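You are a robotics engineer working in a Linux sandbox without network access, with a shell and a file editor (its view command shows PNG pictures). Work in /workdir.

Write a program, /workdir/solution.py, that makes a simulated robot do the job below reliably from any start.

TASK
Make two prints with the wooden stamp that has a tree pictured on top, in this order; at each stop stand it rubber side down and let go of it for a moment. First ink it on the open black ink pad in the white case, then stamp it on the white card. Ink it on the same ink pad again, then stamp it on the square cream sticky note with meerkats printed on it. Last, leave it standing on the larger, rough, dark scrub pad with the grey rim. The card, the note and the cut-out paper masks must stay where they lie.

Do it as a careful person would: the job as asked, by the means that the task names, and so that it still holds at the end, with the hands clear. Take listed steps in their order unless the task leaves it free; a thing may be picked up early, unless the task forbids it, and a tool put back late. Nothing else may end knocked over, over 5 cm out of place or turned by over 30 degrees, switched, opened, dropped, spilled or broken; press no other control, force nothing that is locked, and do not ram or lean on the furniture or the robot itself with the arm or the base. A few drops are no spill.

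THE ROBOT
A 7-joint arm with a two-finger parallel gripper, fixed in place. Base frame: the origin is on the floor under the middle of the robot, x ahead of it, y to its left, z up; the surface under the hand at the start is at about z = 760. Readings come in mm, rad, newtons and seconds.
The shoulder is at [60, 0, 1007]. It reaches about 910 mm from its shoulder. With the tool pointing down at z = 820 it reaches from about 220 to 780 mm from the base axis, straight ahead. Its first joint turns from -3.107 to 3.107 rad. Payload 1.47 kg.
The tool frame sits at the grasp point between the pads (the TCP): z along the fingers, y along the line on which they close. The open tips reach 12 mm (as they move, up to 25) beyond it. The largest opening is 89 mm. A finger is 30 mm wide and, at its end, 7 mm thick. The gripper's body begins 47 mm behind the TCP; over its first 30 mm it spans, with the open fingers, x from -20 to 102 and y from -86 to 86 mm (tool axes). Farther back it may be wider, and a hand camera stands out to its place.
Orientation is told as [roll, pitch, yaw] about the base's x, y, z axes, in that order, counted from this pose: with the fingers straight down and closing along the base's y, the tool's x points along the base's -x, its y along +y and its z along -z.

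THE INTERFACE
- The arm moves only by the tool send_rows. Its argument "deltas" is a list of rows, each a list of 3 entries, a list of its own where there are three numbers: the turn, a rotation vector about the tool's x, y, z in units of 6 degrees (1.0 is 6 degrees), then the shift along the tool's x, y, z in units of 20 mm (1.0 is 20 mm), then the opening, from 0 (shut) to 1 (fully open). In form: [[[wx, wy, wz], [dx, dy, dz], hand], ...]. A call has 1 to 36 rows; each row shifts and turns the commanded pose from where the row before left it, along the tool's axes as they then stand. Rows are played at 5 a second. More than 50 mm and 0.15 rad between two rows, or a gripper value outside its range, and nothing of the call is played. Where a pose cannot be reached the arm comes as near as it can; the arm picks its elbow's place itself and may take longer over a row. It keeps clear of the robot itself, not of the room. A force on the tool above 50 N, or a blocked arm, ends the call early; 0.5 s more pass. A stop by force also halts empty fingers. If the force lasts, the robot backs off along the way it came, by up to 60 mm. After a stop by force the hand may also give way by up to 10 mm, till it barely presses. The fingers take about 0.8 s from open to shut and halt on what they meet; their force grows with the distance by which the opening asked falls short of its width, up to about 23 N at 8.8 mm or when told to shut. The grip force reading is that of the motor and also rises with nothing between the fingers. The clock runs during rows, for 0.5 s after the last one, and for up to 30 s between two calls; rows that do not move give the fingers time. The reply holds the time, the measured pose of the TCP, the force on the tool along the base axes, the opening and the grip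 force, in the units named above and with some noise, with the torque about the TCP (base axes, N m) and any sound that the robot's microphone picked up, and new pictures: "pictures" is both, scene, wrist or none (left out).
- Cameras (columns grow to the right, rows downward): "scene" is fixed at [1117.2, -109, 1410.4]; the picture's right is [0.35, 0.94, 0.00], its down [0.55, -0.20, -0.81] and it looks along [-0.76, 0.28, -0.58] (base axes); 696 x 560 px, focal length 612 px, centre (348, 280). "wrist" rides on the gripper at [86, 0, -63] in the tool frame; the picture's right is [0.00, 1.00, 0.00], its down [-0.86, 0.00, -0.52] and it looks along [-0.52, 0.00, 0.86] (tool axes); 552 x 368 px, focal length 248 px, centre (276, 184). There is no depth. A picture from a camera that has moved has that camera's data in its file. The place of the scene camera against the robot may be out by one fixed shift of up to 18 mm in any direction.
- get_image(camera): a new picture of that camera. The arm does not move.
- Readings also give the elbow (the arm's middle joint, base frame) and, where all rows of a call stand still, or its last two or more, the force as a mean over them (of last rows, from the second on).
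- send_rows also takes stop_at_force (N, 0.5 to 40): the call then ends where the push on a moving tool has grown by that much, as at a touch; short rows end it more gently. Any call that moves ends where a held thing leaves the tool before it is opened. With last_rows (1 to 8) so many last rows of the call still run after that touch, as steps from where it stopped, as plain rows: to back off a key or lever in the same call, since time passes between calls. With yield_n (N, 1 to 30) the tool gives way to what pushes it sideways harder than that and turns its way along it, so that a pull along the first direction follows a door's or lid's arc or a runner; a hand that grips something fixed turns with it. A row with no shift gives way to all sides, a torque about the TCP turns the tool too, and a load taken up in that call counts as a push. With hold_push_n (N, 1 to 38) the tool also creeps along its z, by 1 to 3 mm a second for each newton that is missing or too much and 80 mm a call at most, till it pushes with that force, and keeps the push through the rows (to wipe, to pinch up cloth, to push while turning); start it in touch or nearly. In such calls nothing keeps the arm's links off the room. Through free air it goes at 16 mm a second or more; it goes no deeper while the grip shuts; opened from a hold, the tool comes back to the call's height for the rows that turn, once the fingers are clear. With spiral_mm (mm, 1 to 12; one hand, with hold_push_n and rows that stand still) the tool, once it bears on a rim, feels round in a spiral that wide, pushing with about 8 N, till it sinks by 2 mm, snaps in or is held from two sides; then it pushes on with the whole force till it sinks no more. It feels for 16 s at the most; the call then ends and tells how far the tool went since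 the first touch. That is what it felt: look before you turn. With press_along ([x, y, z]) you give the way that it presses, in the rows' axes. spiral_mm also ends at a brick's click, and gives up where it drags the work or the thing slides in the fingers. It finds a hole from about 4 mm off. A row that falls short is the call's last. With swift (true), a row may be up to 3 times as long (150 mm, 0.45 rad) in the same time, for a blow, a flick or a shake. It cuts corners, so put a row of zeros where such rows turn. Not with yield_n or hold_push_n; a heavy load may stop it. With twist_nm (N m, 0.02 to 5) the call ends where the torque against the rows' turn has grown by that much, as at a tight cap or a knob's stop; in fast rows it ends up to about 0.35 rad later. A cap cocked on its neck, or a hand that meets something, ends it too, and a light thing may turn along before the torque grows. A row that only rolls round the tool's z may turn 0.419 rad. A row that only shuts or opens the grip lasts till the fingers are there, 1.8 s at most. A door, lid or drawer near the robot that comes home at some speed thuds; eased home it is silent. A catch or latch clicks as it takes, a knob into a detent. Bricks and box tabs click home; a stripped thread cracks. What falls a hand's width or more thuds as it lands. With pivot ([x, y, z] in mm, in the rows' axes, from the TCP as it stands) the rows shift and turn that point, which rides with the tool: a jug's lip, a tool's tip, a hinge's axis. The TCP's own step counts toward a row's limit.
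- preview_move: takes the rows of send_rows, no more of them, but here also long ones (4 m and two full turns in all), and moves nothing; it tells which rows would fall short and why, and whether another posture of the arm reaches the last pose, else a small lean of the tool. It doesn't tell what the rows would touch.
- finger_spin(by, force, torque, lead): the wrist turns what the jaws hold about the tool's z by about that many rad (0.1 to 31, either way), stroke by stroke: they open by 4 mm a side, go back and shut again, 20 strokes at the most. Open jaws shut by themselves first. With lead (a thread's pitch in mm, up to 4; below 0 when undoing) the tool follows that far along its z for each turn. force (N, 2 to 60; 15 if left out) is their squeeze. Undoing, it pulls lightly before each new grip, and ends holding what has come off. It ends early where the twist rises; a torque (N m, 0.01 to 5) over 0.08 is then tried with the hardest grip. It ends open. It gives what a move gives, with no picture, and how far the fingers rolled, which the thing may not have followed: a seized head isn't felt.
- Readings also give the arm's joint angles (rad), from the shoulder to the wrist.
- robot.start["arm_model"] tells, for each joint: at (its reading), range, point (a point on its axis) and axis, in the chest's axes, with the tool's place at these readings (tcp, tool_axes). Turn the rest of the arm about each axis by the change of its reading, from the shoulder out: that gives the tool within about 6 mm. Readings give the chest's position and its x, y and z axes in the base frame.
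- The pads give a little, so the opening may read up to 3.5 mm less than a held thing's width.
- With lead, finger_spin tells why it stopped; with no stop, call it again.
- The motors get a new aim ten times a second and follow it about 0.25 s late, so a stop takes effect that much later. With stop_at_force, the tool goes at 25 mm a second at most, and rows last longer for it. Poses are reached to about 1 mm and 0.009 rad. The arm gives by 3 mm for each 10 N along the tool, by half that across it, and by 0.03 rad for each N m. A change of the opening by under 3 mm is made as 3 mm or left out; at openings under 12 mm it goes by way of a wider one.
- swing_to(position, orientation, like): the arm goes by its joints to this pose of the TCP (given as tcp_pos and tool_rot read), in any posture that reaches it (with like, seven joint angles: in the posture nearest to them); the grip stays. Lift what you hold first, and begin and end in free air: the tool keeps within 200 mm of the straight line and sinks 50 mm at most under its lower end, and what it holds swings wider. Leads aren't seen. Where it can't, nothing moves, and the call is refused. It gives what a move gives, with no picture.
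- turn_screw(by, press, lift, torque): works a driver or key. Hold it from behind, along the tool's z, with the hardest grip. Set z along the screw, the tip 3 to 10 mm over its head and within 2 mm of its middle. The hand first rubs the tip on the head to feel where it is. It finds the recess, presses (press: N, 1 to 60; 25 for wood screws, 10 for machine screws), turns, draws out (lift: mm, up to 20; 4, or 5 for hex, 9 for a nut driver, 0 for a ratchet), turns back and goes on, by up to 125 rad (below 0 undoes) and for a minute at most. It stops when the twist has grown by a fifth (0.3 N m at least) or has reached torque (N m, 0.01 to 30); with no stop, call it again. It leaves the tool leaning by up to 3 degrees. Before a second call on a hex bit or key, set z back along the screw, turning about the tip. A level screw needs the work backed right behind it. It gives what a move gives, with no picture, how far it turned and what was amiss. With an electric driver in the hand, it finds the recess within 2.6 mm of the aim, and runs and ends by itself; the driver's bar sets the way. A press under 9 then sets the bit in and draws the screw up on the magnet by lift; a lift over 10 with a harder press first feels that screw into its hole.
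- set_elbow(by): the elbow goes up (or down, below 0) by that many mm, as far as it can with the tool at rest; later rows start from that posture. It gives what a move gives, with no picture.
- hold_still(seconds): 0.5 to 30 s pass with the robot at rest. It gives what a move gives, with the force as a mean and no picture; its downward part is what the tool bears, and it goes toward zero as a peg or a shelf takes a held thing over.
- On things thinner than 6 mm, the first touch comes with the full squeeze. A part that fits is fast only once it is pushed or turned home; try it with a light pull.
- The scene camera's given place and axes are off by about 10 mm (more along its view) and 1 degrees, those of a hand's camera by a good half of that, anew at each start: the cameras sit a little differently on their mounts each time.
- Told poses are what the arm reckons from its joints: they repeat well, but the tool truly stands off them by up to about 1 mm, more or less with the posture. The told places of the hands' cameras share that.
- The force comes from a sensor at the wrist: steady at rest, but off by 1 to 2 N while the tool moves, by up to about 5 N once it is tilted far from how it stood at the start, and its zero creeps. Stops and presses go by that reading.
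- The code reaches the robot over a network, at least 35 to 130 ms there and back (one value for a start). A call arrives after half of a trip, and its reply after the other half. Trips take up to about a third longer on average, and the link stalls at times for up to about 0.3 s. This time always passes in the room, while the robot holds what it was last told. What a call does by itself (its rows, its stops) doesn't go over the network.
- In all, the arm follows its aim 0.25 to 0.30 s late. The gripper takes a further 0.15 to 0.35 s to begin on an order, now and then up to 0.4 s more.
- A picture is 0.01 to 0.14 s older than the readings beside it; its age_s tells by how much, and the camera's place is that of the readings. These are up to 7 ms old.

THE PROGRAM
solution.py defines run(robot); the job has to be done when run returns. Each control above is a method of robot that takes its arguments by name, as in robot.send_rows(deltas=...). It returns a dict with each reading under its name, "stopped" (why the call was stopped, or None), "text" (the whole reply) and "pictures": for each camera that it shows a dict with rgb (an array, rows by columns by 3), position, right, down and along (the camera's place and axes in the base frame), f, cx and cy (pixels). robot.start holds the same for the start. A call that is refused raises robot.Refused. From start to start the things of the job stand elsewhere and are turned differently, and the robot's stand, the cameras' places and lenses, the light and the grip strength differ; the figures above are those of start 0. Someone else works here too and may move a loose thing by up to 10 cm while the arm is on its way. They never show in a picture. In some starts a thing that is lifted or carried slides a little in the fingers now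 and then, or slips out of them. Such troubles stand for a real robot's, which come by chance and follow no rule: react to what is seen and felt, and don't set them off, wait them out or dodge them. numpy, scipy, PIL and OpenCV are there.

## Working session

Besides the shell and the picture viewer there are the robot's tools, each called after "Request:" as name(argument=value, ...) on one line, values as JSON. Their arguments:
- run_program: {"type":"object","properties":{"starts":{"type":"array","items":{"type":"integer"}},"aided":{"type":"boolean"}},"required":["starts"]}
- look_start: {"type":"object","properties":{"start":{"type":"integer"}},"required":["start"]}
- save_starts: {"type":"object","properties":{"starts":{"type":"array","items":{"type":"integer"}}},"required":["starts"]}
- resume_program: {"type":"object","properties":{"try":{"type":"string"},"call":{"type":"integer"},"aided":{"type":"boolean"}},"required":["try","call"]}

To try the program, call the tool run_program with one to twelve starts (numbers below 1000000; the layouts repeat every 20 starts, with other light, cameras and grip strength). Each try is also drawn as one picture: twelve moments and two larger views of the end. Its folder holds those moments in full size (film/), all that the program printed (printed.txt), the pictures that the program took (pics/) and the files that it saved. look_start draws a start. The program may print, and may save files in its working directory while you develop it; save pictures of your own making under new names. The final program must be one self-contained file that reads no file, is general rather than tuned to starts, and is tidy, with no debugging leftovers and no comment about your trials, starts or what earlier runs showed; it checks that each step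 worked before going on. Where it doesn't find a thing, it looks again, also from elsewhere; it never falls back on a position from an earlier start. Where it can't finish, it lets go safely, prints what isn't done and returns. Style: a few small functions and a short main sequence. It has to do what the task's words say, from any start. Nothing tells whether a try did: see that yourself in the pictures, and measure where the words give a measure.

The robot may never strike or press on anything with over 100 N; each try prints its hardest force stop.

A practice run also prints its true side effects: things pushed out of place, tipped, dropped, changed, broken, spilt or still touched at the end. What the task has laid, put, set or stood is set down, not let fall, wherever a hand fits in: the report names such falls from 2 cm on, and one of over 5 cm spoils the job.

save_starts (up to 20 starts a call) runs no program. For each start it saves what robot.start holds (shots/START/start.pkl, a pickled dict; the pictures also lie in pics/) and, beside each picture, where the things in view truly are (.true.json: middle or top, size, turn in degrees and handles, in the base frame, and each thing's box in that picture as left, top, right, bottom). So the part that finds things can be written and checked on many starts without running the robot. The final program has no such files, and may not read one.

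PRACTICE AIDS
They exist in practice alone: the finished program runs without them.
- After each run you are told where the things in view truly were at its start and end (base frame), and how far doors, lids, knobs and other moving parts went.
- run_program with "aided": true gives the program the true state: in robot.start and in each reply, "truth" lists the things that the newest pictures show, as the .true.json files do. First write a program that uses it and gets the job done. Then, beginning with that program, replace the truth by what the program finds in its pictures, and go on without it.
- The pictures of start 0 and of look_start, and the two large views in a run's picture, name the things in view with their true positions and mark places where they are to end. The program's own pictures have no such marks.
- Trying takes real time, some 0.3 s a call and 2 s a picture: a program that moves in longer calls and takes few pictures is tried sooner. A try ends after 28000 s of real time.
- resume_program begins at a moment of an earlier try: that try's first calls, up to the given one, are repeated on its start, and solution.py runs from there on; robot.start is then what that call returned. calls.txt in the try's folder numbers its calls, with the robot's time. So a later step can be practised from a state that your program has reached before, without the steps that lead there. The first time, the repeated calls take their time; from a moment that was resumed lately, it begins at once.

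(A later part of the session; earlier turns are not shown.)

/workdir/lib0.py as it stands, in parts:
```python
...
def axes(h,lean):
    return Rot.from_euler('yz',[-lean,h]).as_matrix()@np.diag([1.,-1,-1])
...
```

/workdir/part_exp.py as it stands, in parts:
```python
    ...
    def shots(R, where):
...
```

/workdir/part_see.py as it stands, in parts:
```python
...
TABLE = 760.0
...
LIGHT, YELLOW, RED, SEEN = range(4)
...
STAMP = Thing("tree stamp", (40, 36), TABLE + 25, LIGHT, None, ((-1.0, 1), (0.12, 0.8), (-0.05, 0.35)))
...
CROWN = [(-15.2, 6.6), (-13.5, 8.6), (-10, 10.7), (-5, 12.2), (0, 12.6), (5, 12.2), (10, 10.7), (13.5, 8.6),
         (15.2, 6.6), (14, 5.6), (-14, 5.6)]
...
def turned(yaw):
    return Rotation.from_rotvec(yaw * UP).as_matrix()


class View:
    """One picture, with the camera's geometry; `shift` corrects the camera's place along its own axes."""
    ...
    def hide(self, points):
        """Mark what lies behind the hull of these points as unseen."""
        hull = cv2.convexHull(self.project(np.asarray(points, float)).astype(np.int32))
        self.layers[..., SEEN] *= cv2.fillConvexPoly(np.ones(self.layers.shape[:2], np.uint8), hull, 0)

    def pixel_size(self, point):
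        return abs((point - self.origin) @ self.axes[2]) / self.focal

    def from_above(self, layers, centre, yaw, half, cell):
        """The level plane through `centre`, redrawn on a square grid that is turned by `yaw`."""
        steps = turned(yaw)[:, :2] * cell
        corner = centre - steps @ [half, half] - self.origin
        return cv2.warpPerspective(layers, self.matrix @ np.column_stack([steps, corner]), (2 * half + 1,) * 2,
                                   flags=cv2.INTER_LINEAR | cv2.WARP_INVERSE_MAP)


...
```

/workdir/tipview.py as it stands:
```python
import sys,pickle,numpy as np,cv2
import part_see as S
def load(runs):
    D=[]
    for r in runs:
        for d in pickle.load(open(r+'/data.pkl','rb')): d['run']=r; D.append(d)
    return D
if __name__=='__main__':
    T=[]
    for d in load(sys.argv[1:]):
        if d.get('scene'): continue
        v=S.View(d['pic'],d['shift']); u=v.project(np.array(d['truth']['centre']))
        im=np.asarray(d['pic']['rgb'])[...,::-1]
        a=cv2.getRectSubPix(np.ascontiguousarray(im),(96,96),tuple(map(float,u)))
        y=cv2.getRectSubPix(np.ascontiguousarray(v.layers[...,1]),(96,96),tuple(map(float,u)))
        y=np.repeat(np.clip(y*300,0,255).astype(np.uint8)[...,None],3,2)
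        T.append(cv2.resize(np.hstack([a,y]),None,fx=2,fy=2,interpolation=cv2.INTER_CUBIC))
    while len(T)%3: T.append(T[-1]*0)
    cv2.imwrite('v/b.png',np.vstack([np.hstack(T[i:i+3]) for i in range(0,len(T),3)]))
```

View /workdir/v/b.png

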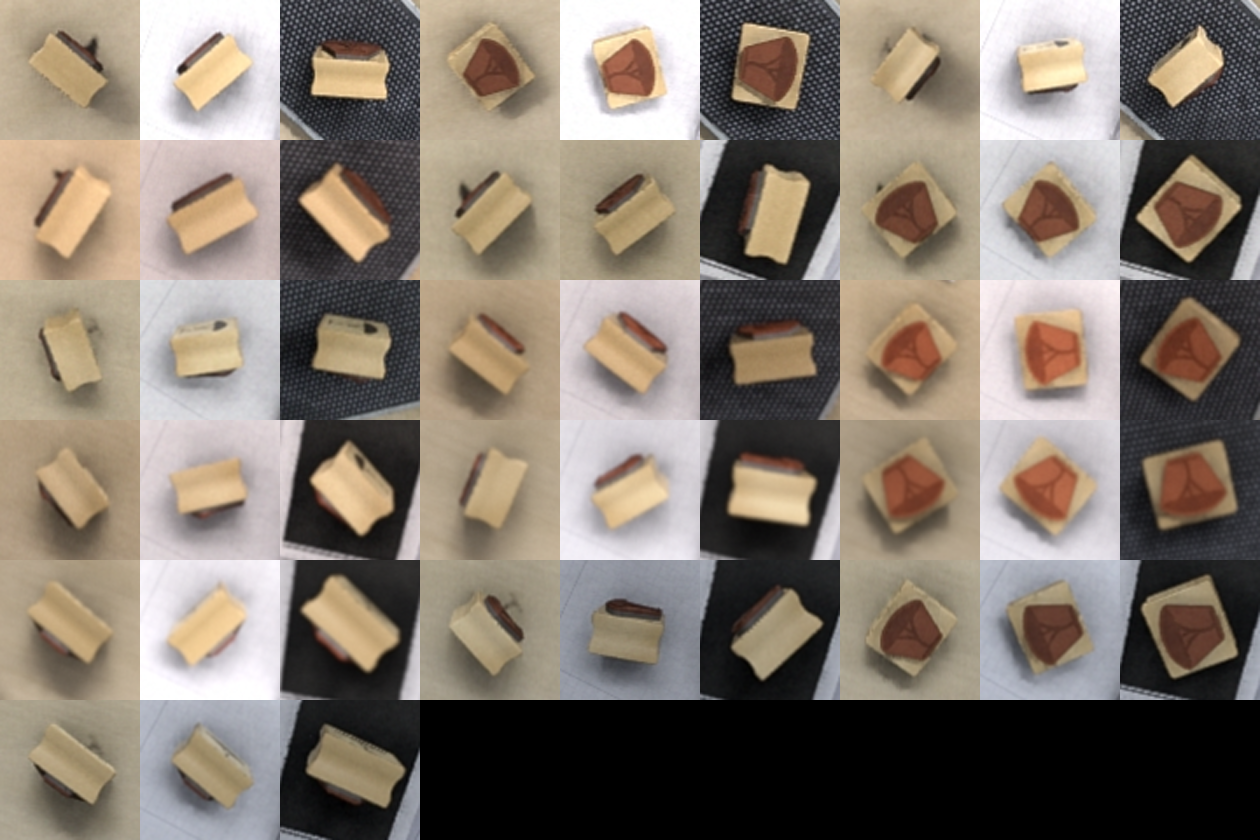

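```bash
cd /workdir && python3 - <<'E'
import tipview,numpy as np,cv2,part_see as S
D=[d for d in tipview.load(['runs/018_start16']+[f'runs/019_start{s}' for s in (5,42,14,8,13,27)]) if not d.get('scene')]
T=[]
for d in D[2::3]:
    if d['R'][2,2]>-.9 or d['where']=='table': continue
    v=S.View(d['pic'],d['shift']); c=np.array(d['truth']['centre'])+[0,0,12]
    yaw=np.radians(d['truth']['yaw'])
    p=v.from_above(np.asarray(d['pic']['rgb'])[...,::-1].copy(),c,yaw,150,0.2)
    for k in range(-25,26,5):
        cv2.line(p,(150+5*k,0),(150+5*k,300),(255,0,0) if k==0 else (200,200,200),1); cv2.line(p,(0,150+5*k),(300,150+5*k),(255,0,0) if k==0 else (200,200,200),1)
    T.append(p); print(d['run'],np.degrees(np.arctan2(d['R'][1,0],d['R'][0,0])).round(),d['truth']['yaw'])
T=T[:8]
cv2.imwrite('v/b.png',np.vstack([np.hstack(T[i:i+4]) for i in range(0,len(T),4)]))
E
```

```text
runs/019_start5 41.0 41.0
runs/019_start5 31.0 32.0
runs/019_start14 73.0 72.0
runs/019_start14 -19.0 -19.0
runs/019_start8 -147.0 -146.0
runs/019_start8 -164.0 -163.0
runs/019_start13 -104.0 -105.0
runs/019_start13 -31.0 -32.0
runs/019_start27 -125.0 -125.0
runs/019_start27 -139.0 -139.0
```

View /workdir/v/b.png

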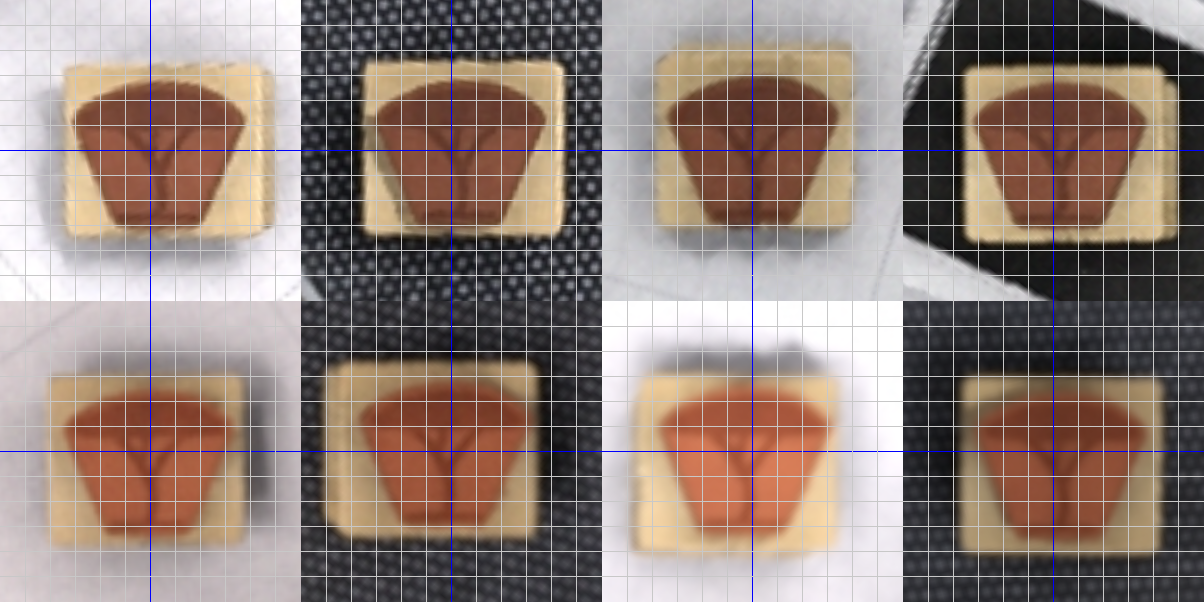

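```bash
cd /workdir && cat > tip.py <<'E'
from part_see import *
# The stamp about its middle: the grooved block as two convex halves, and the die under it.
BLOCK = [np.array([(x * (20 - groove), y * (18 - groove), z) for x in (-1, 1) for y in (-1, 1)
                   for z, groove in ((face, 0), (3, 2))]) for face in (12.5, -6.5)]
DIE = np.array([(side * x, y, z) for x, y in ((8.5, -15), (17, 6), (11, 11.5), (4, 14))
                for side in (-1, 1) for z in (-6.5, -12.5)])
RESTS = [Rotation.from_euler("zy", angles, degrees=True).as_matrix()
         for angles in ((0, 180), (0, 90), (90, 90), (180, 90), (270, 90))]
Lie = namedtuple("Lie", "point yaw rest score")
P = dict(e1=0.02, e2=0.08, wd=1.0, blur=0.8, k=1.0)

def slopes_of(image):
    return np.dstack(np.gradient(cv2.GaussianBlur(image, (0, 0), P['blur'])))

def stamp_edges(view, centre, axes, cell):
    half, fine = int(36 / cell), 4
    eye = view.origin - centre
    wood, dark = np.zeros((2, (2 * half + 1) * fine, (2 * half + 1) * fine), np.uint8)
    parts = [(BLOCK[0], 1), (BLOCK[1], 1), (np.c_[CROWN, [12.5] * len(CROWN)], 0)]
    facing = eye @ axes[:, 2]
    if facing < 12.5: parts = parts[:2]
    parts.insert(len(parts) if facing < -6.5 else 0, (DIE, 0))
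    for points, wooden in parts:
        rays = points @ axes.T - eye
        flat = (eye - rays * eye[2] / rays[:, 2:])[:, :2]
        hull = cv2.convexHull(np.round((flat / cell + half + 0.5) * fine).astype(np.int32))
        cv2.fillConvexPoly(wood, hull, wooden)
        cv2.fillConvexPoly(dark, hull, 1 - wooden)
    return [slopes_of(cv2.resize(m.astype(np.float32), (2 * half + 1,) * 2, interpolation=cv2.INTER_AREA)) for m in (wood, dark)]

def best_lie(view, centre, radius, cell, poses):
    half = int((radius + 36) / cell)
    layers = cv2.GaussianBlur(view.layers, (0, 0), max(0.3, 0.6 * cell / view.pixel_size(centre)))
    patch = view.from_above(layers, centre, 0, half, cell)
    seen = cv2.erode((patch[..., SEEN] > 0.98).astype(np.float32), np.ones((5, 5)))[..., None]
    fields = [(slopes_of(patch[..., YELLOW] - P['k'] * patch[..., RED]), P['e1']), (-slopes_of(patch[..., LIGHT]), P['e2'])]
    edges = np.dstack([seen * f / (np.linalg.norm(f, axis=2, keepdims=True) + e) for f, e in fields]).astype(np.float32)
    best = Lie(centre, 0, RESTS[0], 0)
    for rest, yaw in poses:
        wood, dark = stamp_edges(view, centre, turned(yaw) @ rest, cell)
        dark = dark * P['wd']
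        total = np.linalg.norm(wood, axis=2).sum() + np.linalg.norm(dark, axis=2).sum()
        scores = cv2.matchTemplate(edges, np.dstack([wood, dark]), cv2.TM_CCORR) / total
        _, score, _, at = cv2.minMaxLoc(scores)
        if score > best.score:
            best = Lie(centre + np.append((np.array(at) - len(scores) // 2) * cell, 0), yaw, rest, score)
    return best

def see_lying(view, near, radius):
    poses = list(product(RESTS, np.radians(np.arange(0, 360, 15))))
    lie = best_lie(view, np.array([*near[:2], TABLE + 25]), radius, 2.0, poses)
    sight = (lie.point - view.origin) / (lie.point - view.origin)[2]
    poses = list(product(RESTS, lie.yaw + np.radians([a + b for a in (0, 90, 180, 270) for b in range(-12, 13, 4)])))
    out = []
    for support in (1, 14, 26):
        for rest in RESTS:
            z = TABLE + support + abs(rest[2]) @ [20, 18, 12.5]
            out.append(best_lie(view, lie.point + (z - lie.point[2]) * sight, 6, 1.0, [p for p in poses if p[0] is rest]))
    return max(out, key=lambda l: l.score)
E
cat > t_tip.py <<'E'
import sys,time,numpy as np,tipview,importlib
from multiprocessing import Pool
import cv2; cv2.setNumThreads(1)
M=importlib.import_module(sys.argv[1])
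np.set_printoptions(precision=1,suppress=True,linewidth=200)
D=[d for d in tipview.load(['runs/018_start16']+[f'runs/019_start{s}' for s in (5,42,14,8,13,27)]) if not d.get('scene')]
def view_of(d):
    view=M.View(d['pic'],d['shift']); tcp,tool=d['frame']; half=44.4; tip=15
    finger=np.array([(x, half + y, z) for x in (-18, 19) for y, z in ((-1, tip), (11, tip), (-1, -35), (32, -35))])
    for side in (1,-1): view.hide(tcp+(finger*[1,side,1])@tool.T)
    return view
def one(a):
    i,P=a; d=D[i]
    if P: M.P.update(P)
    t=time.time(); l=M.see_lying(view_of(d),d['near'],130); t=time.time()-t
    ax=M.turned(l.yaw)@l.rest; R=d['R']; e=l.point-d['truth']['centre']
    up=np.degrees(np.arccos(np.clip(ax[:,2]@R[:,2],-1,1)))
    k=0 if abs(R[2,0])<.5 else 1; ye=(np.degrees(np.arctan2(R[1,k],R[0,k])-l.yaw)+45)%90-45
    return i,l.score,*e,up,ye,R[2,2],t
if __name__=='__main__':
  with Pool() as pool:
    for P in [eval('dict(%s)'%a) for a in sys.argv[2:]] or [None]:
        base=dict(getattr(M,'P',{})); PP=dict(base,**P) if P else None
        r=np.array(pool.map(one,[(i,PP) for i in range(len(D))])); tp=r[r[:,7]<.5]
        lat=np.hypot(tp[:,2],tp[:,3]); ok=(lat<15); good=ok&(tp[:,5]<30)
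        print(P,'n',len(tp),'found',ok.sum(),'class ok',good.sum(),'score min/5%/med',np.percentile(tp[ok,1],[0,5,50]).round(2).tolist(),'lat 50/95/max',np.percentile(lat[ok],[50,95,100]),'|dz|>8:',(abs(tp[ok,4])>8).sum(),'yaw95',np.percentile(abs(tp[ok,6]),[95,100]),'upright',r[r[:,7]>.5,1].round(2).tolist(),'t',r[:,8].mean().round(1))
        if len(sys.argv)<=3:
            for x in tp[~good|(abs(tp[:,4])>8)]: print(int(x[0]),int(x[0])%3,D[int(x[0])]['run'][5:],D[int(x[0])]['where'],round(x[1],2),x[2:7],D[int(x[0])]['R'][2].round())
E
nproc; python3 t_tip.py tip
```

```text
2
None n 153 found 142 class ok 111 score min/5%/med [0.24, 0.37, 0.5] lat 50/95/max [ 1.9  9.  14.6] |dz|>8: 29 yaw95 [ 6.2 31.7] upright [0.32, 0.31, 0.3] t 1.6
0 0 018_start16 table 0.45 [-1.  -5.6 16.   1.7  1.7] [-0.  1.  0.]
1 1 018_start16 table 0.44 [ 2.9 -2.7 16.   2.3 -2.3] [-0.  1.  0.]
2 2 018_start16 table 0.46 [ 2.5 -0.8 16.   2.3 -2.3] [-0.  1.  0.]
3 0 018_start16 table 0.23 [ 150.6 -172.7    7.    90.     5. ] [-0.  0. -1.]
6 0 018_start16 table 0.27 [ 159.  -135.5   -4.5   90.     8.7] [ 0. -1. -0.]
18 0 019_start5 scrub 0.49 [ -3.1   2.2  12.  178.6  -1.4] [-0. -1.  0.]
19 1 019_start5 scrub 0.51 [ -1.6  -0.1  12.  178.6  -1.4] [-0. -1.  0.]
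20 2 019_start5 scrub 0.56 [ -3.   -0.   12.  178.6  -1.4] [-0. -1.  0.]
36 0 019_start5 scrub 0.44 [ -0.7  12.5 -16.  177.2   2.8] [ 1.  0. -0.]
37 1 019_start5 scrub 0.52 [  4.1   8.   11.  178.2   1.8] [ 1.  0. -0.]
38 2 019_start5 scrub 0.57 [  3.3   5.9  11.  177.8  -2.2] [ 1.  0. -0.]
40 1 019_start42 table 0.45 [ 4.   0.5 16.   0.8  0.8] [-0.  1.  0.]
41 2 019_start42 table 0.47 [ 5.5  0.4 16.   0.8  0.8] [-0.  1.  0.]
46 1 019_start42 scrub 0.55 [ -2.9   2.6  12.  178.    2. ] [0. 1. 0.]
47 2 019_start42 scrub 0.6 [ -4.7   3.9  14.  178.   -2. ] [0. 1. 0.]
48 0 019_start14 table 0.46 [  93.8 -125.5   14.   146.7  -33.3] [-0. -1.  0.]
49 1 019_start14 table 0.49 [ 2.2 -0.9 16.   0.7  0.7] [-0. -1.  0.]
50 2 019_start14 table 0.51 [ 3.5 -1.1 16.   0.7  0.7] [-0. -1.  0.]
51 0 019_start14 mat 0.51 [  1.1   1.    1.   31.7 -31.7] [-0. -1. -0.]
52 1 019_start14 mat 0.51 [  0.9   0.1   1.   31.7 -31.7] [-0. -1. -0.]
53 2 019_start14 mat 0.51 [  1.5   0.1   1.   31.7 -31.7] [-0. -1. -0.]
54 0 019_start14 ink 0.3 [ -3.  -13.2 -12.  151.4 -28.6] [ 0. -1.  0.]
55 1 019_start14 ink 0.48 [ -0.8  -7.5   0.  151.4 -28.6] [ 0. -1.  0.]
56 2 019_start14 ink 0.45 [ -0.1  -7.4   0.  151.4 -28.6] [ 0. -1.  0.]
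58 1 019_start14 table 0.2 [  92.6 -128.1    9.    90.   -24.1] [-0. -0. -1.]
63 0 019_start14 ink 0.41 [-16.5   5.1  -4.   90.    3.8] [ 0. -0. -1.]
65 2 019_start14 ink 0.36 [ 14.6  -6.6 -19.   90.   -0.2] [ 0. -0. -1.]
66 0 019_start14 table 0.23 [  94.9 -142.7   -1.   143.8   36.2] [ 1. -0. -0.]
72 0 019_start14 scrub 0.53 [ 4.6 -2.  11.   0.5 -0.5] [ 1.  0. -0.]
73 1 019_start14 scrub 0.53 [ 1.4  2.3 11.   0.5  0.5] [ 1.  0. -0.]
74 2 019_start14 scrub 0.55 [ 2.9  0.  11.   0.5  0.5] [ 1.  0. -0.]
76 1 019_start8 table 0.47 [ 3.5  1.9 16.   1.3 -1.3] [ 0. -1.  0.]
77 2 019_start8 table 0.48 [ 3.   1.2 16.   1.3 -1.3] [ 0. -1.  0.]
81 0 019_start8 scrub 0.44 [  4.3  -2.6  14.  179.1  -0.9] [ 0. -1.  0.]
82 1 019_start8 scrub 0.49 [ -1.3  -2.5  12.  179.1  -0.9] [ 0. -1.  0.]
83 2 019_start8 scrub 0.5 [  3.5  -2.2  14.  179.1  -0.9] [ 0. -1.  0.]
90 0 019_start8 scrub 0.35 [23.7 11.2  7.  90.   1.4] [-0. -0. -1.]
94 1 019_start8 table 0.37 [ 1.7 -1.3 14.   0.4  0.4] [-1. -0. -0.]
99 0 019_start8 ink 0.47 [  8.2  -8.9 -14.  179.4   0.6] [-1.  0. -0.]
100 1 019_start8 ink 0.29 [-12.4 -13.3 -25.   92.4  -2.4] [-1.  0. -0.]
101 2 019_start8 ink 0.36 [ -0.7  13.5 -27.   90.6   0.6] [-1.  0. -0.]
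108 0 019_start13 ink 0.42 [ -3.7  -1.5   0.  179.2   0.8] [-1. -0.  0.]
109 1 019_start13 ink 0.46 [ -5.6  -2.1  -2.  176.8  -3.2] [-1. -0.  0.]
110 2 019_start13 ink 0.48 [ -5.8  -1.1  -2.  179.2   0.8] [-1. -0.  0.]
117 0 019_start13 scrub 0.41 [-11.8   8.5  -6.   90.    2.5] [-0. -0. -1.]
121 1 019_start13 table 0.42 [ 4.7  1.  28.   1.7  1.7] [ 0. -1. -0.]
126 0 019_start13 ink 0.52 [  8.7  -1.5   0.  176.5   3.5] [ 0. -1. -0.]
127 1 019_start13 ink 0.35 [  6.6  -7.7   2.  179.5  -0.5] [ 0. -1. -0.]
128 2 019_start13 ink 0.47 [  7.9  -3.5   2.  179.5  -0.5] [ 0. -1. -0.]
135 0 019_start27 ink 0.41 [ -0.1   8.3 -14.    2.2  -2.2] [ 1. -0.  0.]
136 1 019_start27 ink 0.45 [ -2.7  -6.9  -2.  179.2   0.8] [ 1. -0.  0.]
137 2 019_start27 ink 0.49 [ -2.7  -5.8   0.  179.2   0.8] [ 1. -0.  0.]
144 0 019_start27 ink 0.34 [24.  19.3  8.  90.  -4. ] [ 0.  0. -1.]
146 2 019_start27 ink 0.38 [17.8 12.4  8.  90.  -0. ] [ 0.  0. -1.]
153 0 019_start27 ink 0.38 [ 1.  11.8  2.  83.7 -6.3] [-0. -1. -0.]
154 1 019_start27 ink 0.39 [  7.2  -1.6   0.  179.3   0.7] [-0. -1. -0.]
155 2 019_start27 ink 0.5 [  6.8  -0.7   0.  177.7  -2.3] [-0. -1. -0.]
```

```bash
cd /workdir && cat > tmap.py <<'E'
import sys; sys.argv=['x','tip']
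from t_tip import *
from part_see import *
T=[]
for i in (0,3,6,18,36,37,48,58,66,72,99,100,108,121,127,144,153,12,33,15,130,132,93,94):
    d=D[i]; v=view_of(d); c=np.array(d['truth']['centre'])
    L=cv2.GaussianBlur(v.layers,(0,0),0.8); p=v.from_above(L,c,0,40,1.0)
    W=p[...,YELLOW]-p[...,RED]
    rgb=v.from_above(np.asarray(d['pic']['rgb'])[...,::-1].copy(),c,0,40,1.0)
    g=lambda a:np.repeat(np.clip(a*255,0,255).astype(np.uint8)[...,None],3,2)
    T.append(cv2.resize(np.hstack([rgb,g((W+.1)/.6),g((p[...,RED]+.1)/.7)]),None,fx=1.6,fy=1.6))
    if i in (0,3,18,100,12,33,130,93): print(i,d['where'],'centre',p[38:43,38:43,:3].mean((0,1)).round(2).tolist(),'corner',p[2:8,2:8,:3].mean((0,1)).round(2).tolist())
cv2.imwrite('v/b.png',np.vstack([np.hstack(T[i:i+3]) for i in range(0,len(T),3)]))
E
python3 tmap.py | sed 's/000000[0-9]*//g; s/99999[0-9]*//g'
```

```text
0 table centre [-0.1, 0.23, 0.05] corner [-0.17, 0.14, 0.01]
3 table centre [-0.81, 0.56, 0.5] corner [-0.15, 0.14, 0.01]
18 scrub centre [-0.31, 0.38, 0.15] corner [-1.3300000429153442, -0.09, -0.01]
100 ink centre [-0.15, 0.31, 0.15] corner [-0.12, 0.00, 0.05]
12 table centre [-0.28, 0.38, 0.15] corner [-0.2, 0.15, 0.07]
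33 mat centre [-0.07, 0.18, 0.0] corner [-0.0, 0.0, 0.0]
130 table centre [-0.17, 0.23, 0.07] corner [-0.15, 0.12, 0.03]
93 table centre [-0.28, 0.31, 0.15] corner [-0.31, 0.21, 0.11]
```

View /workdir/v/b.png

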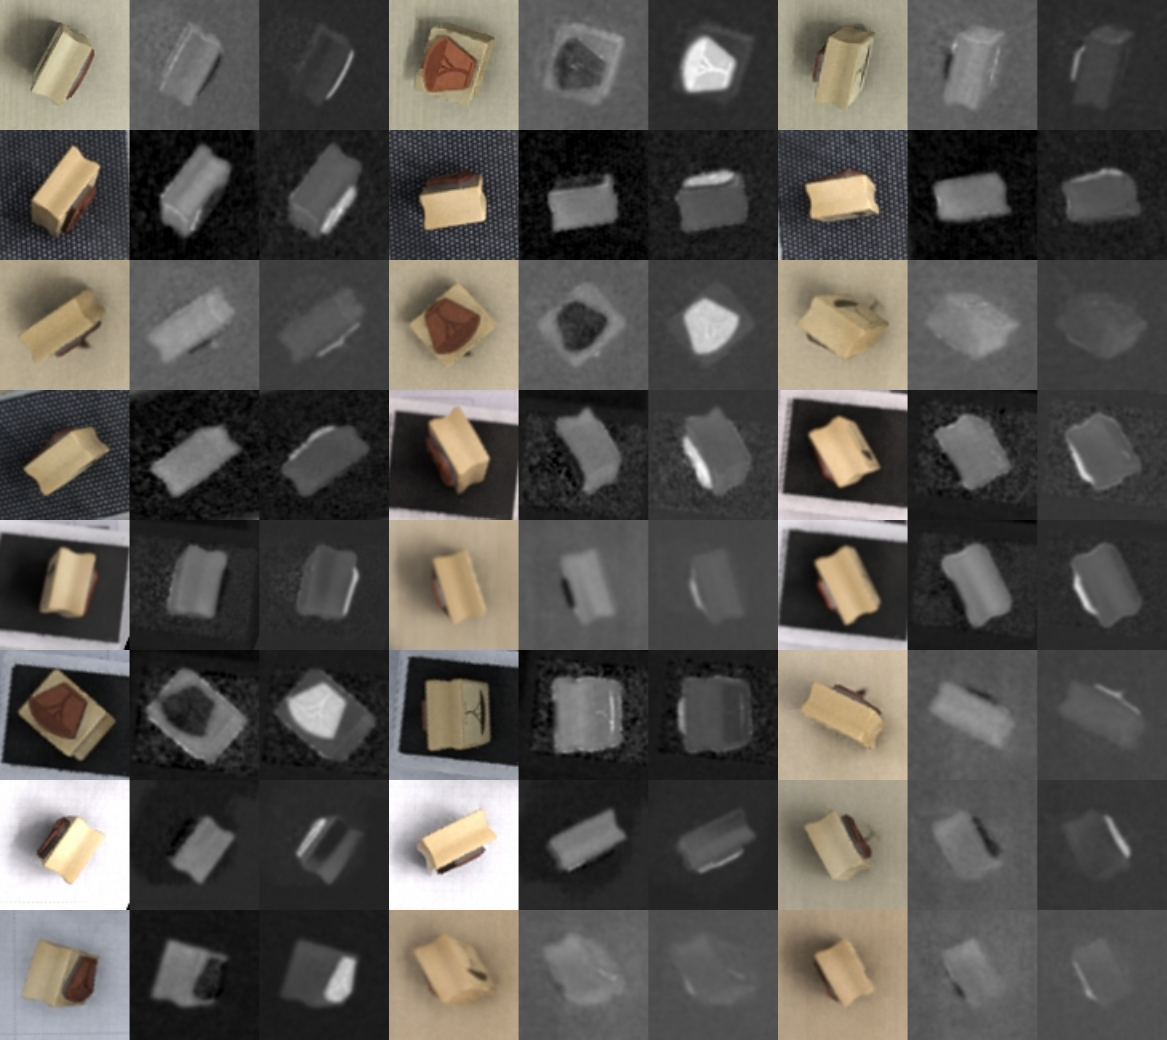

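```bash
cd /workdir && cat > tip.py <<'E'
from part_see import *
RESTS = [Rotation.from_euler("zy", angles, degrees=True).as_matrix()
         for angles in ((0, 180), (0, 90), (90, 90), (180, 90), (270, 90))]
Lie = namedtuple("Lie", "point yaw rest score")
P = dict(e1=0.02, e2=0.03, blur=0.8, k=0.0, ry=1.0, wr=0.3, bot=-7.0, groove=2.5, foam=-10.0, mode=0, w2=1.0)

def parts_of():
    BLOCK = [np.array([(x * (20 - groove), y * (18 - groove), z) for x in (-1, 1) for y in (-1, 1)
                   for z, groove in ((face, 0), (3, P['groove']))]) for face in (12.5, P['bot'])]
    DIE = np.array([(side * x, y, z) for x, y in ((8.5, -15), (17, 6), (11, 11.5), (4, 14))
                for side in (-1, 1) for z in (P['foam'], -12.5)])
    return [(DIE, (P['ry'], 1.0)), (BLOCK[1], (1.0, P['wr'])), (BLOCK[0], (1.0, P['wr']))]

def slopes_of(image):
    return np.dstack(np.gradient(cv2.GaussianBlur(image, (0, 0), P['blur']), axis=(0, 1)))

def stamp_image(view, centre, axes, cell, parts):
    half, fine = int(36 / cell), 4
    eye = view.origin - centre
    canvas = np.zeros(((2 * half + 1) * fine, (2 * half + 1) * fine, 2), np.float32)
    for points, colour in parts[::1 if eye @ axes[:, 2] > -7 else -1]:
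        rays = points @ axes.T - eye
        flat = (eye - rays * eye[2] / rays[:, 2:])[:, :2]
        cv2.fillConvexPoly(canvas, cv2.convexHull(((flat / cell + half + 0.5) * fine).astype(np.int32)), colour)
    return cv2.resize(canvas, (2 * half + 1,) * 2, interpolation=cv2.INTER_AREA)

def best_lie(view, centre, radius, cell, poses):
    half = int((radius + 36) / cell); parts = parts_of()
    layers = cv2.GaussianBlur(view.layers, (0, 0), max(0.3, 0.6 * cell / view.pixel_size(centre)))
    patch = view.from_above(layers, centre, 0, half, cell)
    seen = cv2.erode((patch[..., SEEN] > 0.98).astype(np.float32), np.ones((5, 5)))[..., None]
    chans = [patch[..., YELLOW] - P['k'] * patch[..., RED], patch[..., RED]]
    if P['mode'] in (0, 2):
        fields = [(slopes_of(c), e) for c, e in zip(chans, (P['e1'], P['e2']))]
        fields = [(seen * f / (np.linalg.norm(f, axis=2, keepdims=True) + e)).astype(np.float32) for f, e in fields]
    best = Lie(centre, 0, RESTS[0], 0)
    for rest, yaw in poses:
        image = stamp_image(view, centre, turned(yaw) @ rest, cell, parts)
        if P['mode'] == 0:
            t = [slopes_of(image[..., i].copy()) for i in (0, 1)]; t[1] *= P['w2']
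            scores = cv2.matchTemplate(np.dstack(fields), np.dstack(t), cv2.TM_CCORR) / sum(np.linalg.norm(x, axis=2).sum() for x in t)
        elif P['mode'] == 2:
            t = [slopes_of(image[..., i].copy()) for i in (0, 1)]; t[1] *= P['w2']
            scores = cv2.matchTemplate(np.dstack(fields), np.dstack(t), cv2.TM_CCORR_NORMED)
        else:
            scores = sum(cv2.matchTemplate(chans[i].copy(), image[..., i].copy(), cv2.TM_CCOEFF_NORMED) * w for i, w in enumerate((1, P['w2']))) / (1 + P['w2'])
        _, score, _, at = cv2.minMaxLoc(scores)
        if score > best.score:
            best = Lie(centre + np.append((np.array(at) - len(scores) // 2) * cell, 0), yaw, rest, score)
    return best

def see_lying(view, near, radius):
    poses = list(product(RESTS, np.radians(np.arange(0, 360, 15))))
    lie = best_lie(view, np.array([*near[:2], TABLE + 25]), radius, 2.0, poses)
    sight = (lie.point - view.origin) / (lie.point - view.origin)[2]
    yaws = lie.yaw + np.radians([a + b for a in (0, 90, 180, 270) for b in range(-10, 11, 5)])
    out = []
    for support, rest in product((1, 14, 26), RESTS):
        z = TABLE + support + abs(rest[2]) @ [20, 18, 12.5]
        out.append(best_lie(view, lie.point + (z - lie.point[2]) * sight, 14, 1.0, product([rest], yaws)))
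    return max(out, key=lambda l: l.score)
E
cat > t_fit.py <<'E'
import sys; sys.argv=['x','tip']
from t_tip import *
idx=[i for i,d in enumerate(D) if i%3 and abs(d['R'][2,2])<.5 and not 48<=i<57][::2]
V={i:view_of(D[i]) for i in idx}
for P in [dict(),dict(bot=-6),dict(bot=-8),dict(bot=-9),dict(groove=1.5),dict(groove=3.5),dict(foam=-9),dict(foam=-11),dict(wr=.2),dict(wr=.4),dict(ry=.5),dict(ry=1.5)]:
    base=dict(M.P); M.P.update(P,mode=1)
    s=[[M.best_lie(V[i],np.array(D[i]['truth']['centre'])+dz*(lambda s:s/s[2])(D[i]['truth']['centre']-V[i].origin),6,.5,[(D[i]['R'],0)]).score for dz in (-12,-6,0,6,12)] for i in idx]
    print(P,np.mean(s,0).round(3).tolist()); M.P.update(base)
E
python3 t_fit.py
```

```text
{} [0.857, 0.868, 0.877, 0.881, 0.879]
{'bot': -6} [0.848, 0.86, 0.868, 0.872, 0.869]
{'bot': -8} [0.863, 0.875, 0.883, 0.888, 0.885]
{'bot': -9} [0.865, 0.877, 0.885, 0.889, 0.887]
{'groove': 1.5} [0.864, 0.875, 0.883, 0.885, 0.881]
{'groove': 3.5} [0.849, 0.861, 0.87, 0.875, 0.874]
{'foam': -9} [0.853, 0.864, 0.871, 0.876, 0.874]
{'foam': -11} [0.85, 0.863, 0.872, 0.876, 0.873]
{'wr': 0.2} [0.84, 0.851, 0.858, 0.861, 0.859]
{'wr': 0.4} [0.859, 0.872, 0.881, 0.885, 0.884]
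{'ry': 0.5} [0.851, 0.863, 0.871, 0.876, 0.873]
{'ry': 1.5} [0.849, 0.86, 0.868, 0.872, 0.87]
```

```bash
cd /workdir && sed -i "s/wr=0.3, bot=-7.0, groove=2.5, foam=-10.0/wr=0.35, bot=-8.3, groove=1.5, foam=-10.2/" tip.py && sed -i "s/if not d.get('scene')\]$/if not d.get('scene')]; D=[d for i,d in enumerate(D) if not 48<=i<57]/" t_tip.py && timeout 570 python3 t_tip.py tip mode=1 mode=2
```

```text
{'mode': 1} n 144 found 126 class ok 126 score min/5%/med [0.75, 0.85, 0.93] lat 50/95/max [1.6 3.7 6.6] |dz|>8: 18 yaw95 [4.4 5.8] upright [0.53, 0.48, 0.56] t 0.5
{'mode': 2} n 144 found 143 class ok 143 score min/5%/med [0.44, 0.51, 0.63] lat 50/95/max [1.6 4.4 8.3] |dz|>8: 24 yaw95 [3.9 6.5] upright [0.42, 0.44, 0.44] t 1.5
```

```bash
cd /workdir && timeout 570 python3 t_tip.py tip mode=1 | cut -c1-110
```

```text
{'mode': 1} n 144 found 126 class ok 126 score min/5%/med [0.75, 0.85, 0.93] lat 50/95/max [1.6 3.7 6.6] |dz|>
1 1 018_start16 table 0.78 [ 2.  -2.7 16.   2.3 -2.3] [-0.  1.  0.]
2 2 018_start16 table 0.75 [ 1.6 -1.8 16.   2.3 -2.3] [-0.  1.  0.]
17 2 019_start5 mat 0.0 [132.  109.2  25.   33.2  33.2] [ 0. -1. -0.]
18 0 019_start5 scrub 0.96 [-0.2  6.3 12.   4.4 -4.4] [-0. -1.  0.]
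19 1 019_start5 scrub 0.97 [ 2.8  2.4 12.   4.4 -4.4] [-0. -1.  0.]
20 2 019_start5 scrub 0.95 [ 0.6  2.4 12.   4.4 -4.4] [-0. -1.  0.]
27 0 019_start5 scrub 0.96 [ 2.  -2.2 11.5  0.   1.4] [ 0. -0. -1.]
28 1 019_start5 scrub 0.97 [ 1.5  1.7 11.5  0.   1.4] [ 0. -0. -1.]
36 0 019_start5 scrub 0.96 [ 1.6 -1.6 11.   0.8  0.8] [ 1.  0. -0.]
37 1 019_start5 scrub 0.95 [ 3.3  2.6 11.   0.8  0.8] [ 1.  0. -0.]
38 2 019_start5 scrub 0.94 [ 2.5  1.5 11.   0.8  0.8] [ 1.  0. -0.]
40 1 019_start42 table 0.89 [ 3.6 -0.4 14.   0.2 -0.2] [-0.  1.  0.]
42 0 019_start42 mat 0.0 [176.2  96.6   5.5  90.   29.1] [-0.  1. -0.]
43 1 019_start42 mat 0.0 [120.  104.9  11.  145.9  34.1] [-0.  1. -0.]
44 2 019_start42 mat 0.0 [124.9 128.7  13.  134.1  44.1] [-0.  1. -0.]
45 0 019_start42 scrub 0.9 [-4.4  1.6 12.   3.  -3. ] [0. 1. 0.]
46 1 019_start42 scrub 0.0 [150.  104.    6.5  90.   -3. ] [0. 1. 0.]
47 2 019_start42 scrub 0.93 [-0.3  3.6 12.   2.   2. ] [0. 1. 0.]
52 1 019_start14 mat 0.0 [149.3 118.8   4.   90.  -37.2] [-0.  0. -1.]
62 2 019_start14 mat 0.03 [120.5 104.5  23.  157.   23. ] [ 1. -0.  0.]
64 1 019_start14 scrub 0.93 [ 3.   3.8 11.   2.5  2.5] [ 1.  0. -0.]
67 1 019_start8 table 0.88 [ 2.6  1.9 16.   2.3 -2.3] [ 0. -1.  0.]
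68 2 019_start8 table 0.0 [108.1 116.4   3.  147.7 -32.3] [ 0. -1.  0.]
71 2 019_start8 mat 0.03 [114.3 120.1  17.5  90.  -11.4] [ 0. -1. -0.]
72 0 019_start8 scrub 0.95 [ 6.5  1.2 12.   2.1  2.1] [ 0. -1.  0.]
73 1 019_start8 scrub 0.95 [ 1.3  1.9 12.   2.1  2.1] [ 0. -1.  0.]
80 2 019_start8 mat 0.0 [ 93.4 108.2  23.5   0.   28.3] [ 0.  0. -1.]
86 2 019_start8 table 0.0 [103.5  88.4  26.   49.6  40.4] [-1. -0. -0.]
96 0 019_start13 mat 0.0 [194.8  65.8   3.5  90.  -14. ] [-1. -0. -0.]
98 2 019_start13 mat 0.02 [ 85.3  90.1  21.  161.  -19. ] [-1. -0. -0.]
101 2 019_start13 ink 0.0 [102.2 110.2  -2.  161.8 -18.2] [-1. -0.  0.]
107 2 019_start13 mat 0.01 [108.5 131.2  29.   90.  -39.3] [ 0. -0. -1.]
109 1 019_start13 scrub 0.96 [ 2.3  2.5 11.5  0.  -1.5] [-0. -0. -1.]
114 0 019_start13 mat 0.01 [ 84.6 178.1  17.5  90.  -19.7] [-0. -1.  0.]
125 2 019_start27 mat 0.0 [134.6  97.5  21.  112.2 -22.2] [ 1.  0. -0.]
141 0 019_start27 mat 0.0 [191.7 162.2  23.   61.7  28.3] [ 0. -1.  0.]
```

```bash
cd /workdir && cat > tip.py <<'E'
from part_see import *
P = dict(scale=1.03, con=0.02)
Lie = namedtuple("Lie", "point yaw rest score")
RESTS = [Rotation.from_euler("zy", angles, degrees=True).as_matrix()
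         for angles in ((0, 180), (0, 90), (90, 90), (180, 90), (270, 90))]
RUBBER = [(side * x, y, z) for x, y in ((8.5, -15), (17, 6), (11, 11.5), (4, 14)) for side in (-1, 1) for z in (-10.2, -12.5)]
BLOCK = [[(x * (20 - groove), y * (18 - groove), z) for x in (-1, 1) for y in (-1, 1) for z, groove in ((face, 0), (3, 1.5))]
         for face in (-8.3, 12.5)]

def tipped_drawing(eye, axes, cell):
    side, fine = 2 * int(36 / cell) + 1, 4
    canvas = np.zeros((side * fine, side * fine, 2), np.float32)
    parts = [(RUBBER, (1, 1))] + [(half, (1, 0.35)) for half in BLOCK]
    for points, colour in parts[::1 if eye @ axes[:, 2] > -8 else -1]:
        rays = P['scale'] * np.array(points) @ axes.T - eye
        flat = (eye - rays * eye[2] / rays[:, 2:])[:, :2]
        cv2.fillConvexPoly(canvas, cv2.convexHull(((flat / cell + side / 2) * fine).astype(np.int32)), colour)
    return cv2.resize(canvas, (side, side), interpolation=cv2.INTER_AREA)

def best_lie(view, centre, radius, cell, poses):
    margin = int(36 / cell)
    layers = cv2.GaussianBlur(view.layers, (0, 0), max(0.3, 0.6 * cell / view.pixel_size(centre)))
    patch = view.from_above(layers, centre, 0, int(radius / cell) + margin, cell)
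    mean = cv2.blur(patch, (2 * margin + 1,) * 2); core = cv2.blur(patch, (margin | 1,) * 2)
    gate = (np.clip((core - mean)[..., YELLOW] / P['con'], 0, 1) * (mean[..., SEEN] > 0.8))[margin:-margin, margin:-margin]
    best = Lie(centre, 0, RESTS[0], 0)
    for rest, yaw in poses:
        drawing = tipped_drawing(view.origin - centre, turned(yaw) @ rest, cell)
        scores = gate * sum(cv2.matchTemplate(patch[..., layer].copy(), drawing[..., i].copy(), cv2.TM_CCOEFF_NORMED) for i, layer in enumerate((YELLOW, RED))) / 2
        _, score, _, at = cv2.minMaxLoc(scores)
        if score > best.score:
            best = Lie(centre + np.append((np.array(at) - len(scores) // 2) * cell, 0), yaw, rest, score)
    return best

def see_lying(view, near, radius):
    poses = list(product(RESTS, np.radians(np.arange(0, 360, 15))))
    lie = best_lie(view, np.array([*near[:2], TABLE + 25]), radius, 2.0, poses)
    sight = (lie.point - view.origin) / (lie.point - view.origin)[2]
    yaws = lie.yaw + np.radians([a + b for a in (0, 90, 180, 270) for b in range(-10, 11, 5)])
    out = []
    for support, rest in product((1, 14, 26), RESTS):
        z = TABLE + support + abs(rest[2]) @ [20, 18, 12.5]
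        out.append(best_lie(view, lie.point + (z - lie.point[2]) * sight, 14, 1.0, product([rest], yaws)))
    return max(out, key=lambda l: l.score)
E
sed -i "s/'|dz|>8:',(abs(tp\[ok,4\])>8).sum()/'high',(tp[ok,4]>8).sum(),'low',(tp[ok,4]<-8).sum()/" t_tip.py; timeout 570 python3 t_tip.py tip scale=1.03 scale=1.05 scale=1.07
```

```text
{'scale': 1.03} n 144 found 144 class ok 144 score min/5%/med [0.75, 0.85, 0.92] lat 50/95/max [1.5 3.3 5. ] high 3 low 0 yaw95 [4.3 5.4] upright [0.53, 0.49, 0.59] t 0.7
{'scale': 1.05} n 144 found 144 class ok 144 score min/5%/med [0.74, 0.83, 0.91] lat 50/95/max [1.6 3.5 5.7] high 0 low 2 yaw95 [4.  4.5] upright [0.53, 0.49, 0.6] t 0.7
{'scale': 1.07} n 144 found 144 class ok 144 score min/5%/med [0.74, 0.82, 0.9] lat 50/95/max [1.8 4.3 5.7] high 0 low 17 yaw95 [4.2 5.4] upright [0.53, 0.51, 0.61] t 0.7
```

```bash
cd /workdir && cat > t_tipfp.py <<'E'
import sys,glob,numpy as np,ds,cv2,importlib
from tl import load
from multiprocessing import Pool
cv2.setNumThreads(1)
M=importlib.import_module(sys.argv[1])
if hasattr(M,'P'): M.P['scale']=1.05
SH=[]
for r in sorted(glob.glob('runs/017_*')):
    sh=[s for s in ds.shots(r) if s['reply']['gripper_width']>80 and s['reply']['tcp_pos'][2]>860]
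    SH+=sh[::2] if '42' not in r else sh[20:120:2]
def one(i):
    s=SH[i]; v=M.View(load(s['file']),s['shift']); tcp=np.array(s['reply']['tcp_pos'])
    tool=M.Rotation.from_euler('xyz',s['reply']['tool_rot']).as_matrix()@M.FINGERS_DOWN
    finger=np.array([(x, 44.4 + y, z) for x in (-18, 19) for y, z in ((-1, 15), (11, 15), (-1, -35), (32, -35))])
    for side in (1,-1): v.hide(tcp+(finger*[1,side,1])@tool.T)
    l=M.see_lying(v,tcp+30*tool[:,0],130); t=s['truth'].get('wooden tree stamp')
    return i,l.score,*l.point,(np.linalg.norm(l.point[:2]-t['centre'][:2]) if t else 999),(t or {}).get('tilt',0)
if __name__=='__main__':
    with Pool() as p: r=np.array(p.map(one,range(len(SH))))
    print(len(r))
    true=(r[:,5]<15)&(r[:,6]>45); print('true',r[true,1].round(2))
    up=(r[:,5]<25)&(r[:,6]<45); print('upright',np.percentile(r[up,1],[50,90,100]).round(2))
    o=r[~true&~up]; o=o[np.argsort(-o[:,1])]; print('other',np.percentile(o[:,1],[50,90,100]).round(2))
    for x in o[:8]: print(SH[int(x[0])]['file'],x[1].round(2),x[2:5].round())
E
timeout 570 python3 t_tipfp.py tip
```

```text
186
true [0.96 0.94 0.95 0.95 0.93 0.96 0.95 0.93 0.96]
upright [0.87 0.9  0.9 ]
other [0.53 0.63 0.81]
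runs/017_start14/pics/008_wrist.png 0.81 [684. 536. 798.]
runs/017_start14/pics/066_wrist.png 0.71 [679. 531. 774.]
runs/017_start42/pics/350_wrist.png 0.69 [ 700. -208.  774.]
runs/017_start42/pics/328_wrist.png 0.66 [229. 662. 779.]
runs/017_start9/pics/157_wrist.png 0.65 [678. 481. 774.]
runs/017_start42/pics/222_wrist.png 0.65 [228. 662. 779.]
runs/017_start42/pics/337_wrist.png 0.65 [226. 355. 779.]
runs/017_start42/pics/231_wrist.png 0.64 [227. 356. 779.]
```

```bash
cd /workdir && cat > tip.py <<'E'
from part_see import *
P = dict(scale=1.05, sh=0.7)
Lie = namedtuple("Lie", "point yaw rest score")
RESTS = [Rotation.from_euler("zy", angles, degrees=True).as_matrix()
         for angles in ((0, 0), (0, 180), (0, 90), (90, 90), (180, 90), (270, 90))]
RUBBER = [(side * x, y, z) for x, y in ((8.5, -15), (17, 6), (11, 11.5), (4, 14)) for side in (-1, 1) for z in (-10.2, -12.5)]
BLOCK = [[(x * (20 - groove), y * (18 - groove), z) for x in (-1, 1) for y in (-1, 1) for z, groove in ((face, 0), (3, 1.5))]
         for face in (-8.3, 12.5)]

def block_drawing(eye, axes, cell):
    side, fine = 2 * int(36 / cell) + 1, 4
    canvas = np.zeros((side * fine, side * fine, 3), np.float32)
    parts = [(RUBBER, (1, 1, 0))] + [(half, (1, 0.35, 1)) for half in BLOCK]
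    for points, colour in parts[::1 if eye @ axes[:, 2] > -8 else -1]:
        rays = P['scale'] * np.array(points) @ axes.T - eye
        flat = (eye - rays * eye[2] / rays[:, 2:])[:, :2]
        cv2.fillConvexPoly(canvas, cv2.convexHull(((flat / cell + side / 2) * fine).astype(np.int32)), colour)
    return cv2.split(cv2.resize(canvas, (side, side), interpolation=cv2.INTER_AREA))

def best_lie(view, centre, radius, cell, poses):
    layers = cv2.GaussianBlur(view.layers, (0, 0), max(0.3, 0.6 * cell / view.pixel_size(centre)))
    patch = view.from_above(layers, centre, 0, int((radius + 36) / cell), cell)
    low, high = np.array(STAMP.colour, float).T
    wooden = (cv2.inRange(patch[..., :SEEN], low, high) > 0) * patch[..., SEEN]
    best = Lie(centre, 0, RESTS[0], 0)
    for rest, yaw in poses:
        yellow, red, wood = block_drawing(view.origin - centre, turned(yaw) @ rest, cell)
        scores = sum(cv2.matchTemplate(patch[..., layer].copy(), drawing, cv2.TM_CCOEFF_NORMED) for layer, drawing in ((YELLOW, yellow), (RED, red))) / 2
        scores *= np.minimum(cv2.matchTemplate(wooden, wood, cv2.TM_CCORR) / wood.sum() / P['sh'], 1)
        _, score, _, at = cv2.minMaxLoc(scores)
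        if score > best.score:
            best = Lie(centre + np.append((np.array(at) - len(scores) // 2) * cell, 0), yaw, rest, score)
    return best

def see_lying(view, near, radius):
    poses = list(product(RESTS, np.radians(np.arange(0, 360, 15))))
    lie = best_lie(view, np.array([*near[:2], TABLE + 25]), radius, 2.0, poses)
    sight = (lie.point - view.origin) / (lie.point - view.origin)[2]
    yaws = lie.yaw + np.radians([a + b for a in (0, 90, 180, 270) for b in range(-10, 11, 5)])
    out = []
    for support, rest in product((1, 14, 26), RESTS):
        z = TABLE + support + abs(rest[2]) @ [20, 18, 12.5]
        out.append(best_lie(view, lie.point + (z - lie.point[2]) * sight, 14, 1.0, product([rest], yaws)))
    lie = max(out, key=lambda l: l.score)
    return lie._replace(score=0.0) if lie.rest is RESTS[0] else lie
E
timeout 250 python3 t_tip.py tip; timeout 320 python3 t_tipfp.py tip
```

```text
None n 144 found 144 class ok 144 score min/5%/med [0.74, 0.83, 0.91] lat 50/95/max [1.6 3.5 5.7] high 0 low 2 yaw95 [4.2 4.6] upright [0.53, 0.0, 0.61] t 1.1
81 0 019_start8 scrub 0.94 [ -3.5  -4.5 -13.5   0.    1.4] [-0. -0. -1.]
83 2 019_start8 scrub 0.95 [ -2.2  -1.1 -13.5   0.    1.4] [-0. -0. -1.]
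186
true [0.96 0.94 0.95 0.95 0.93 0.96 0.95 0.93 0.96]
upright [0.   0.   0.67]
other [0.48 0.65 0.68]
runs/017_start6/pics/008_wrist.png 0.68 [768. 317. 804.]
runs/017_start6/pics/061_wrist.png 0.68 [469. 292. 792.]
runs/017_start42/pics/328_wrist.png 0.66 [228. 661. 779.]
runs/017_start13/pics/120_wrist.png 0.66 [821. 338. 804.]
runs/017_start13/pics/148_wrist.png 0.66 [821. 340. 804.]
runs/017_start12/pics/116_wrist.png 0.65 [819. 327. 804.]
runs/017_start42/pics/222_wrist.png 0.65 [228. 662. 779.]
runs/017_start18/pics/009_wrist.png 0.65 [767. 298. 804.]
```

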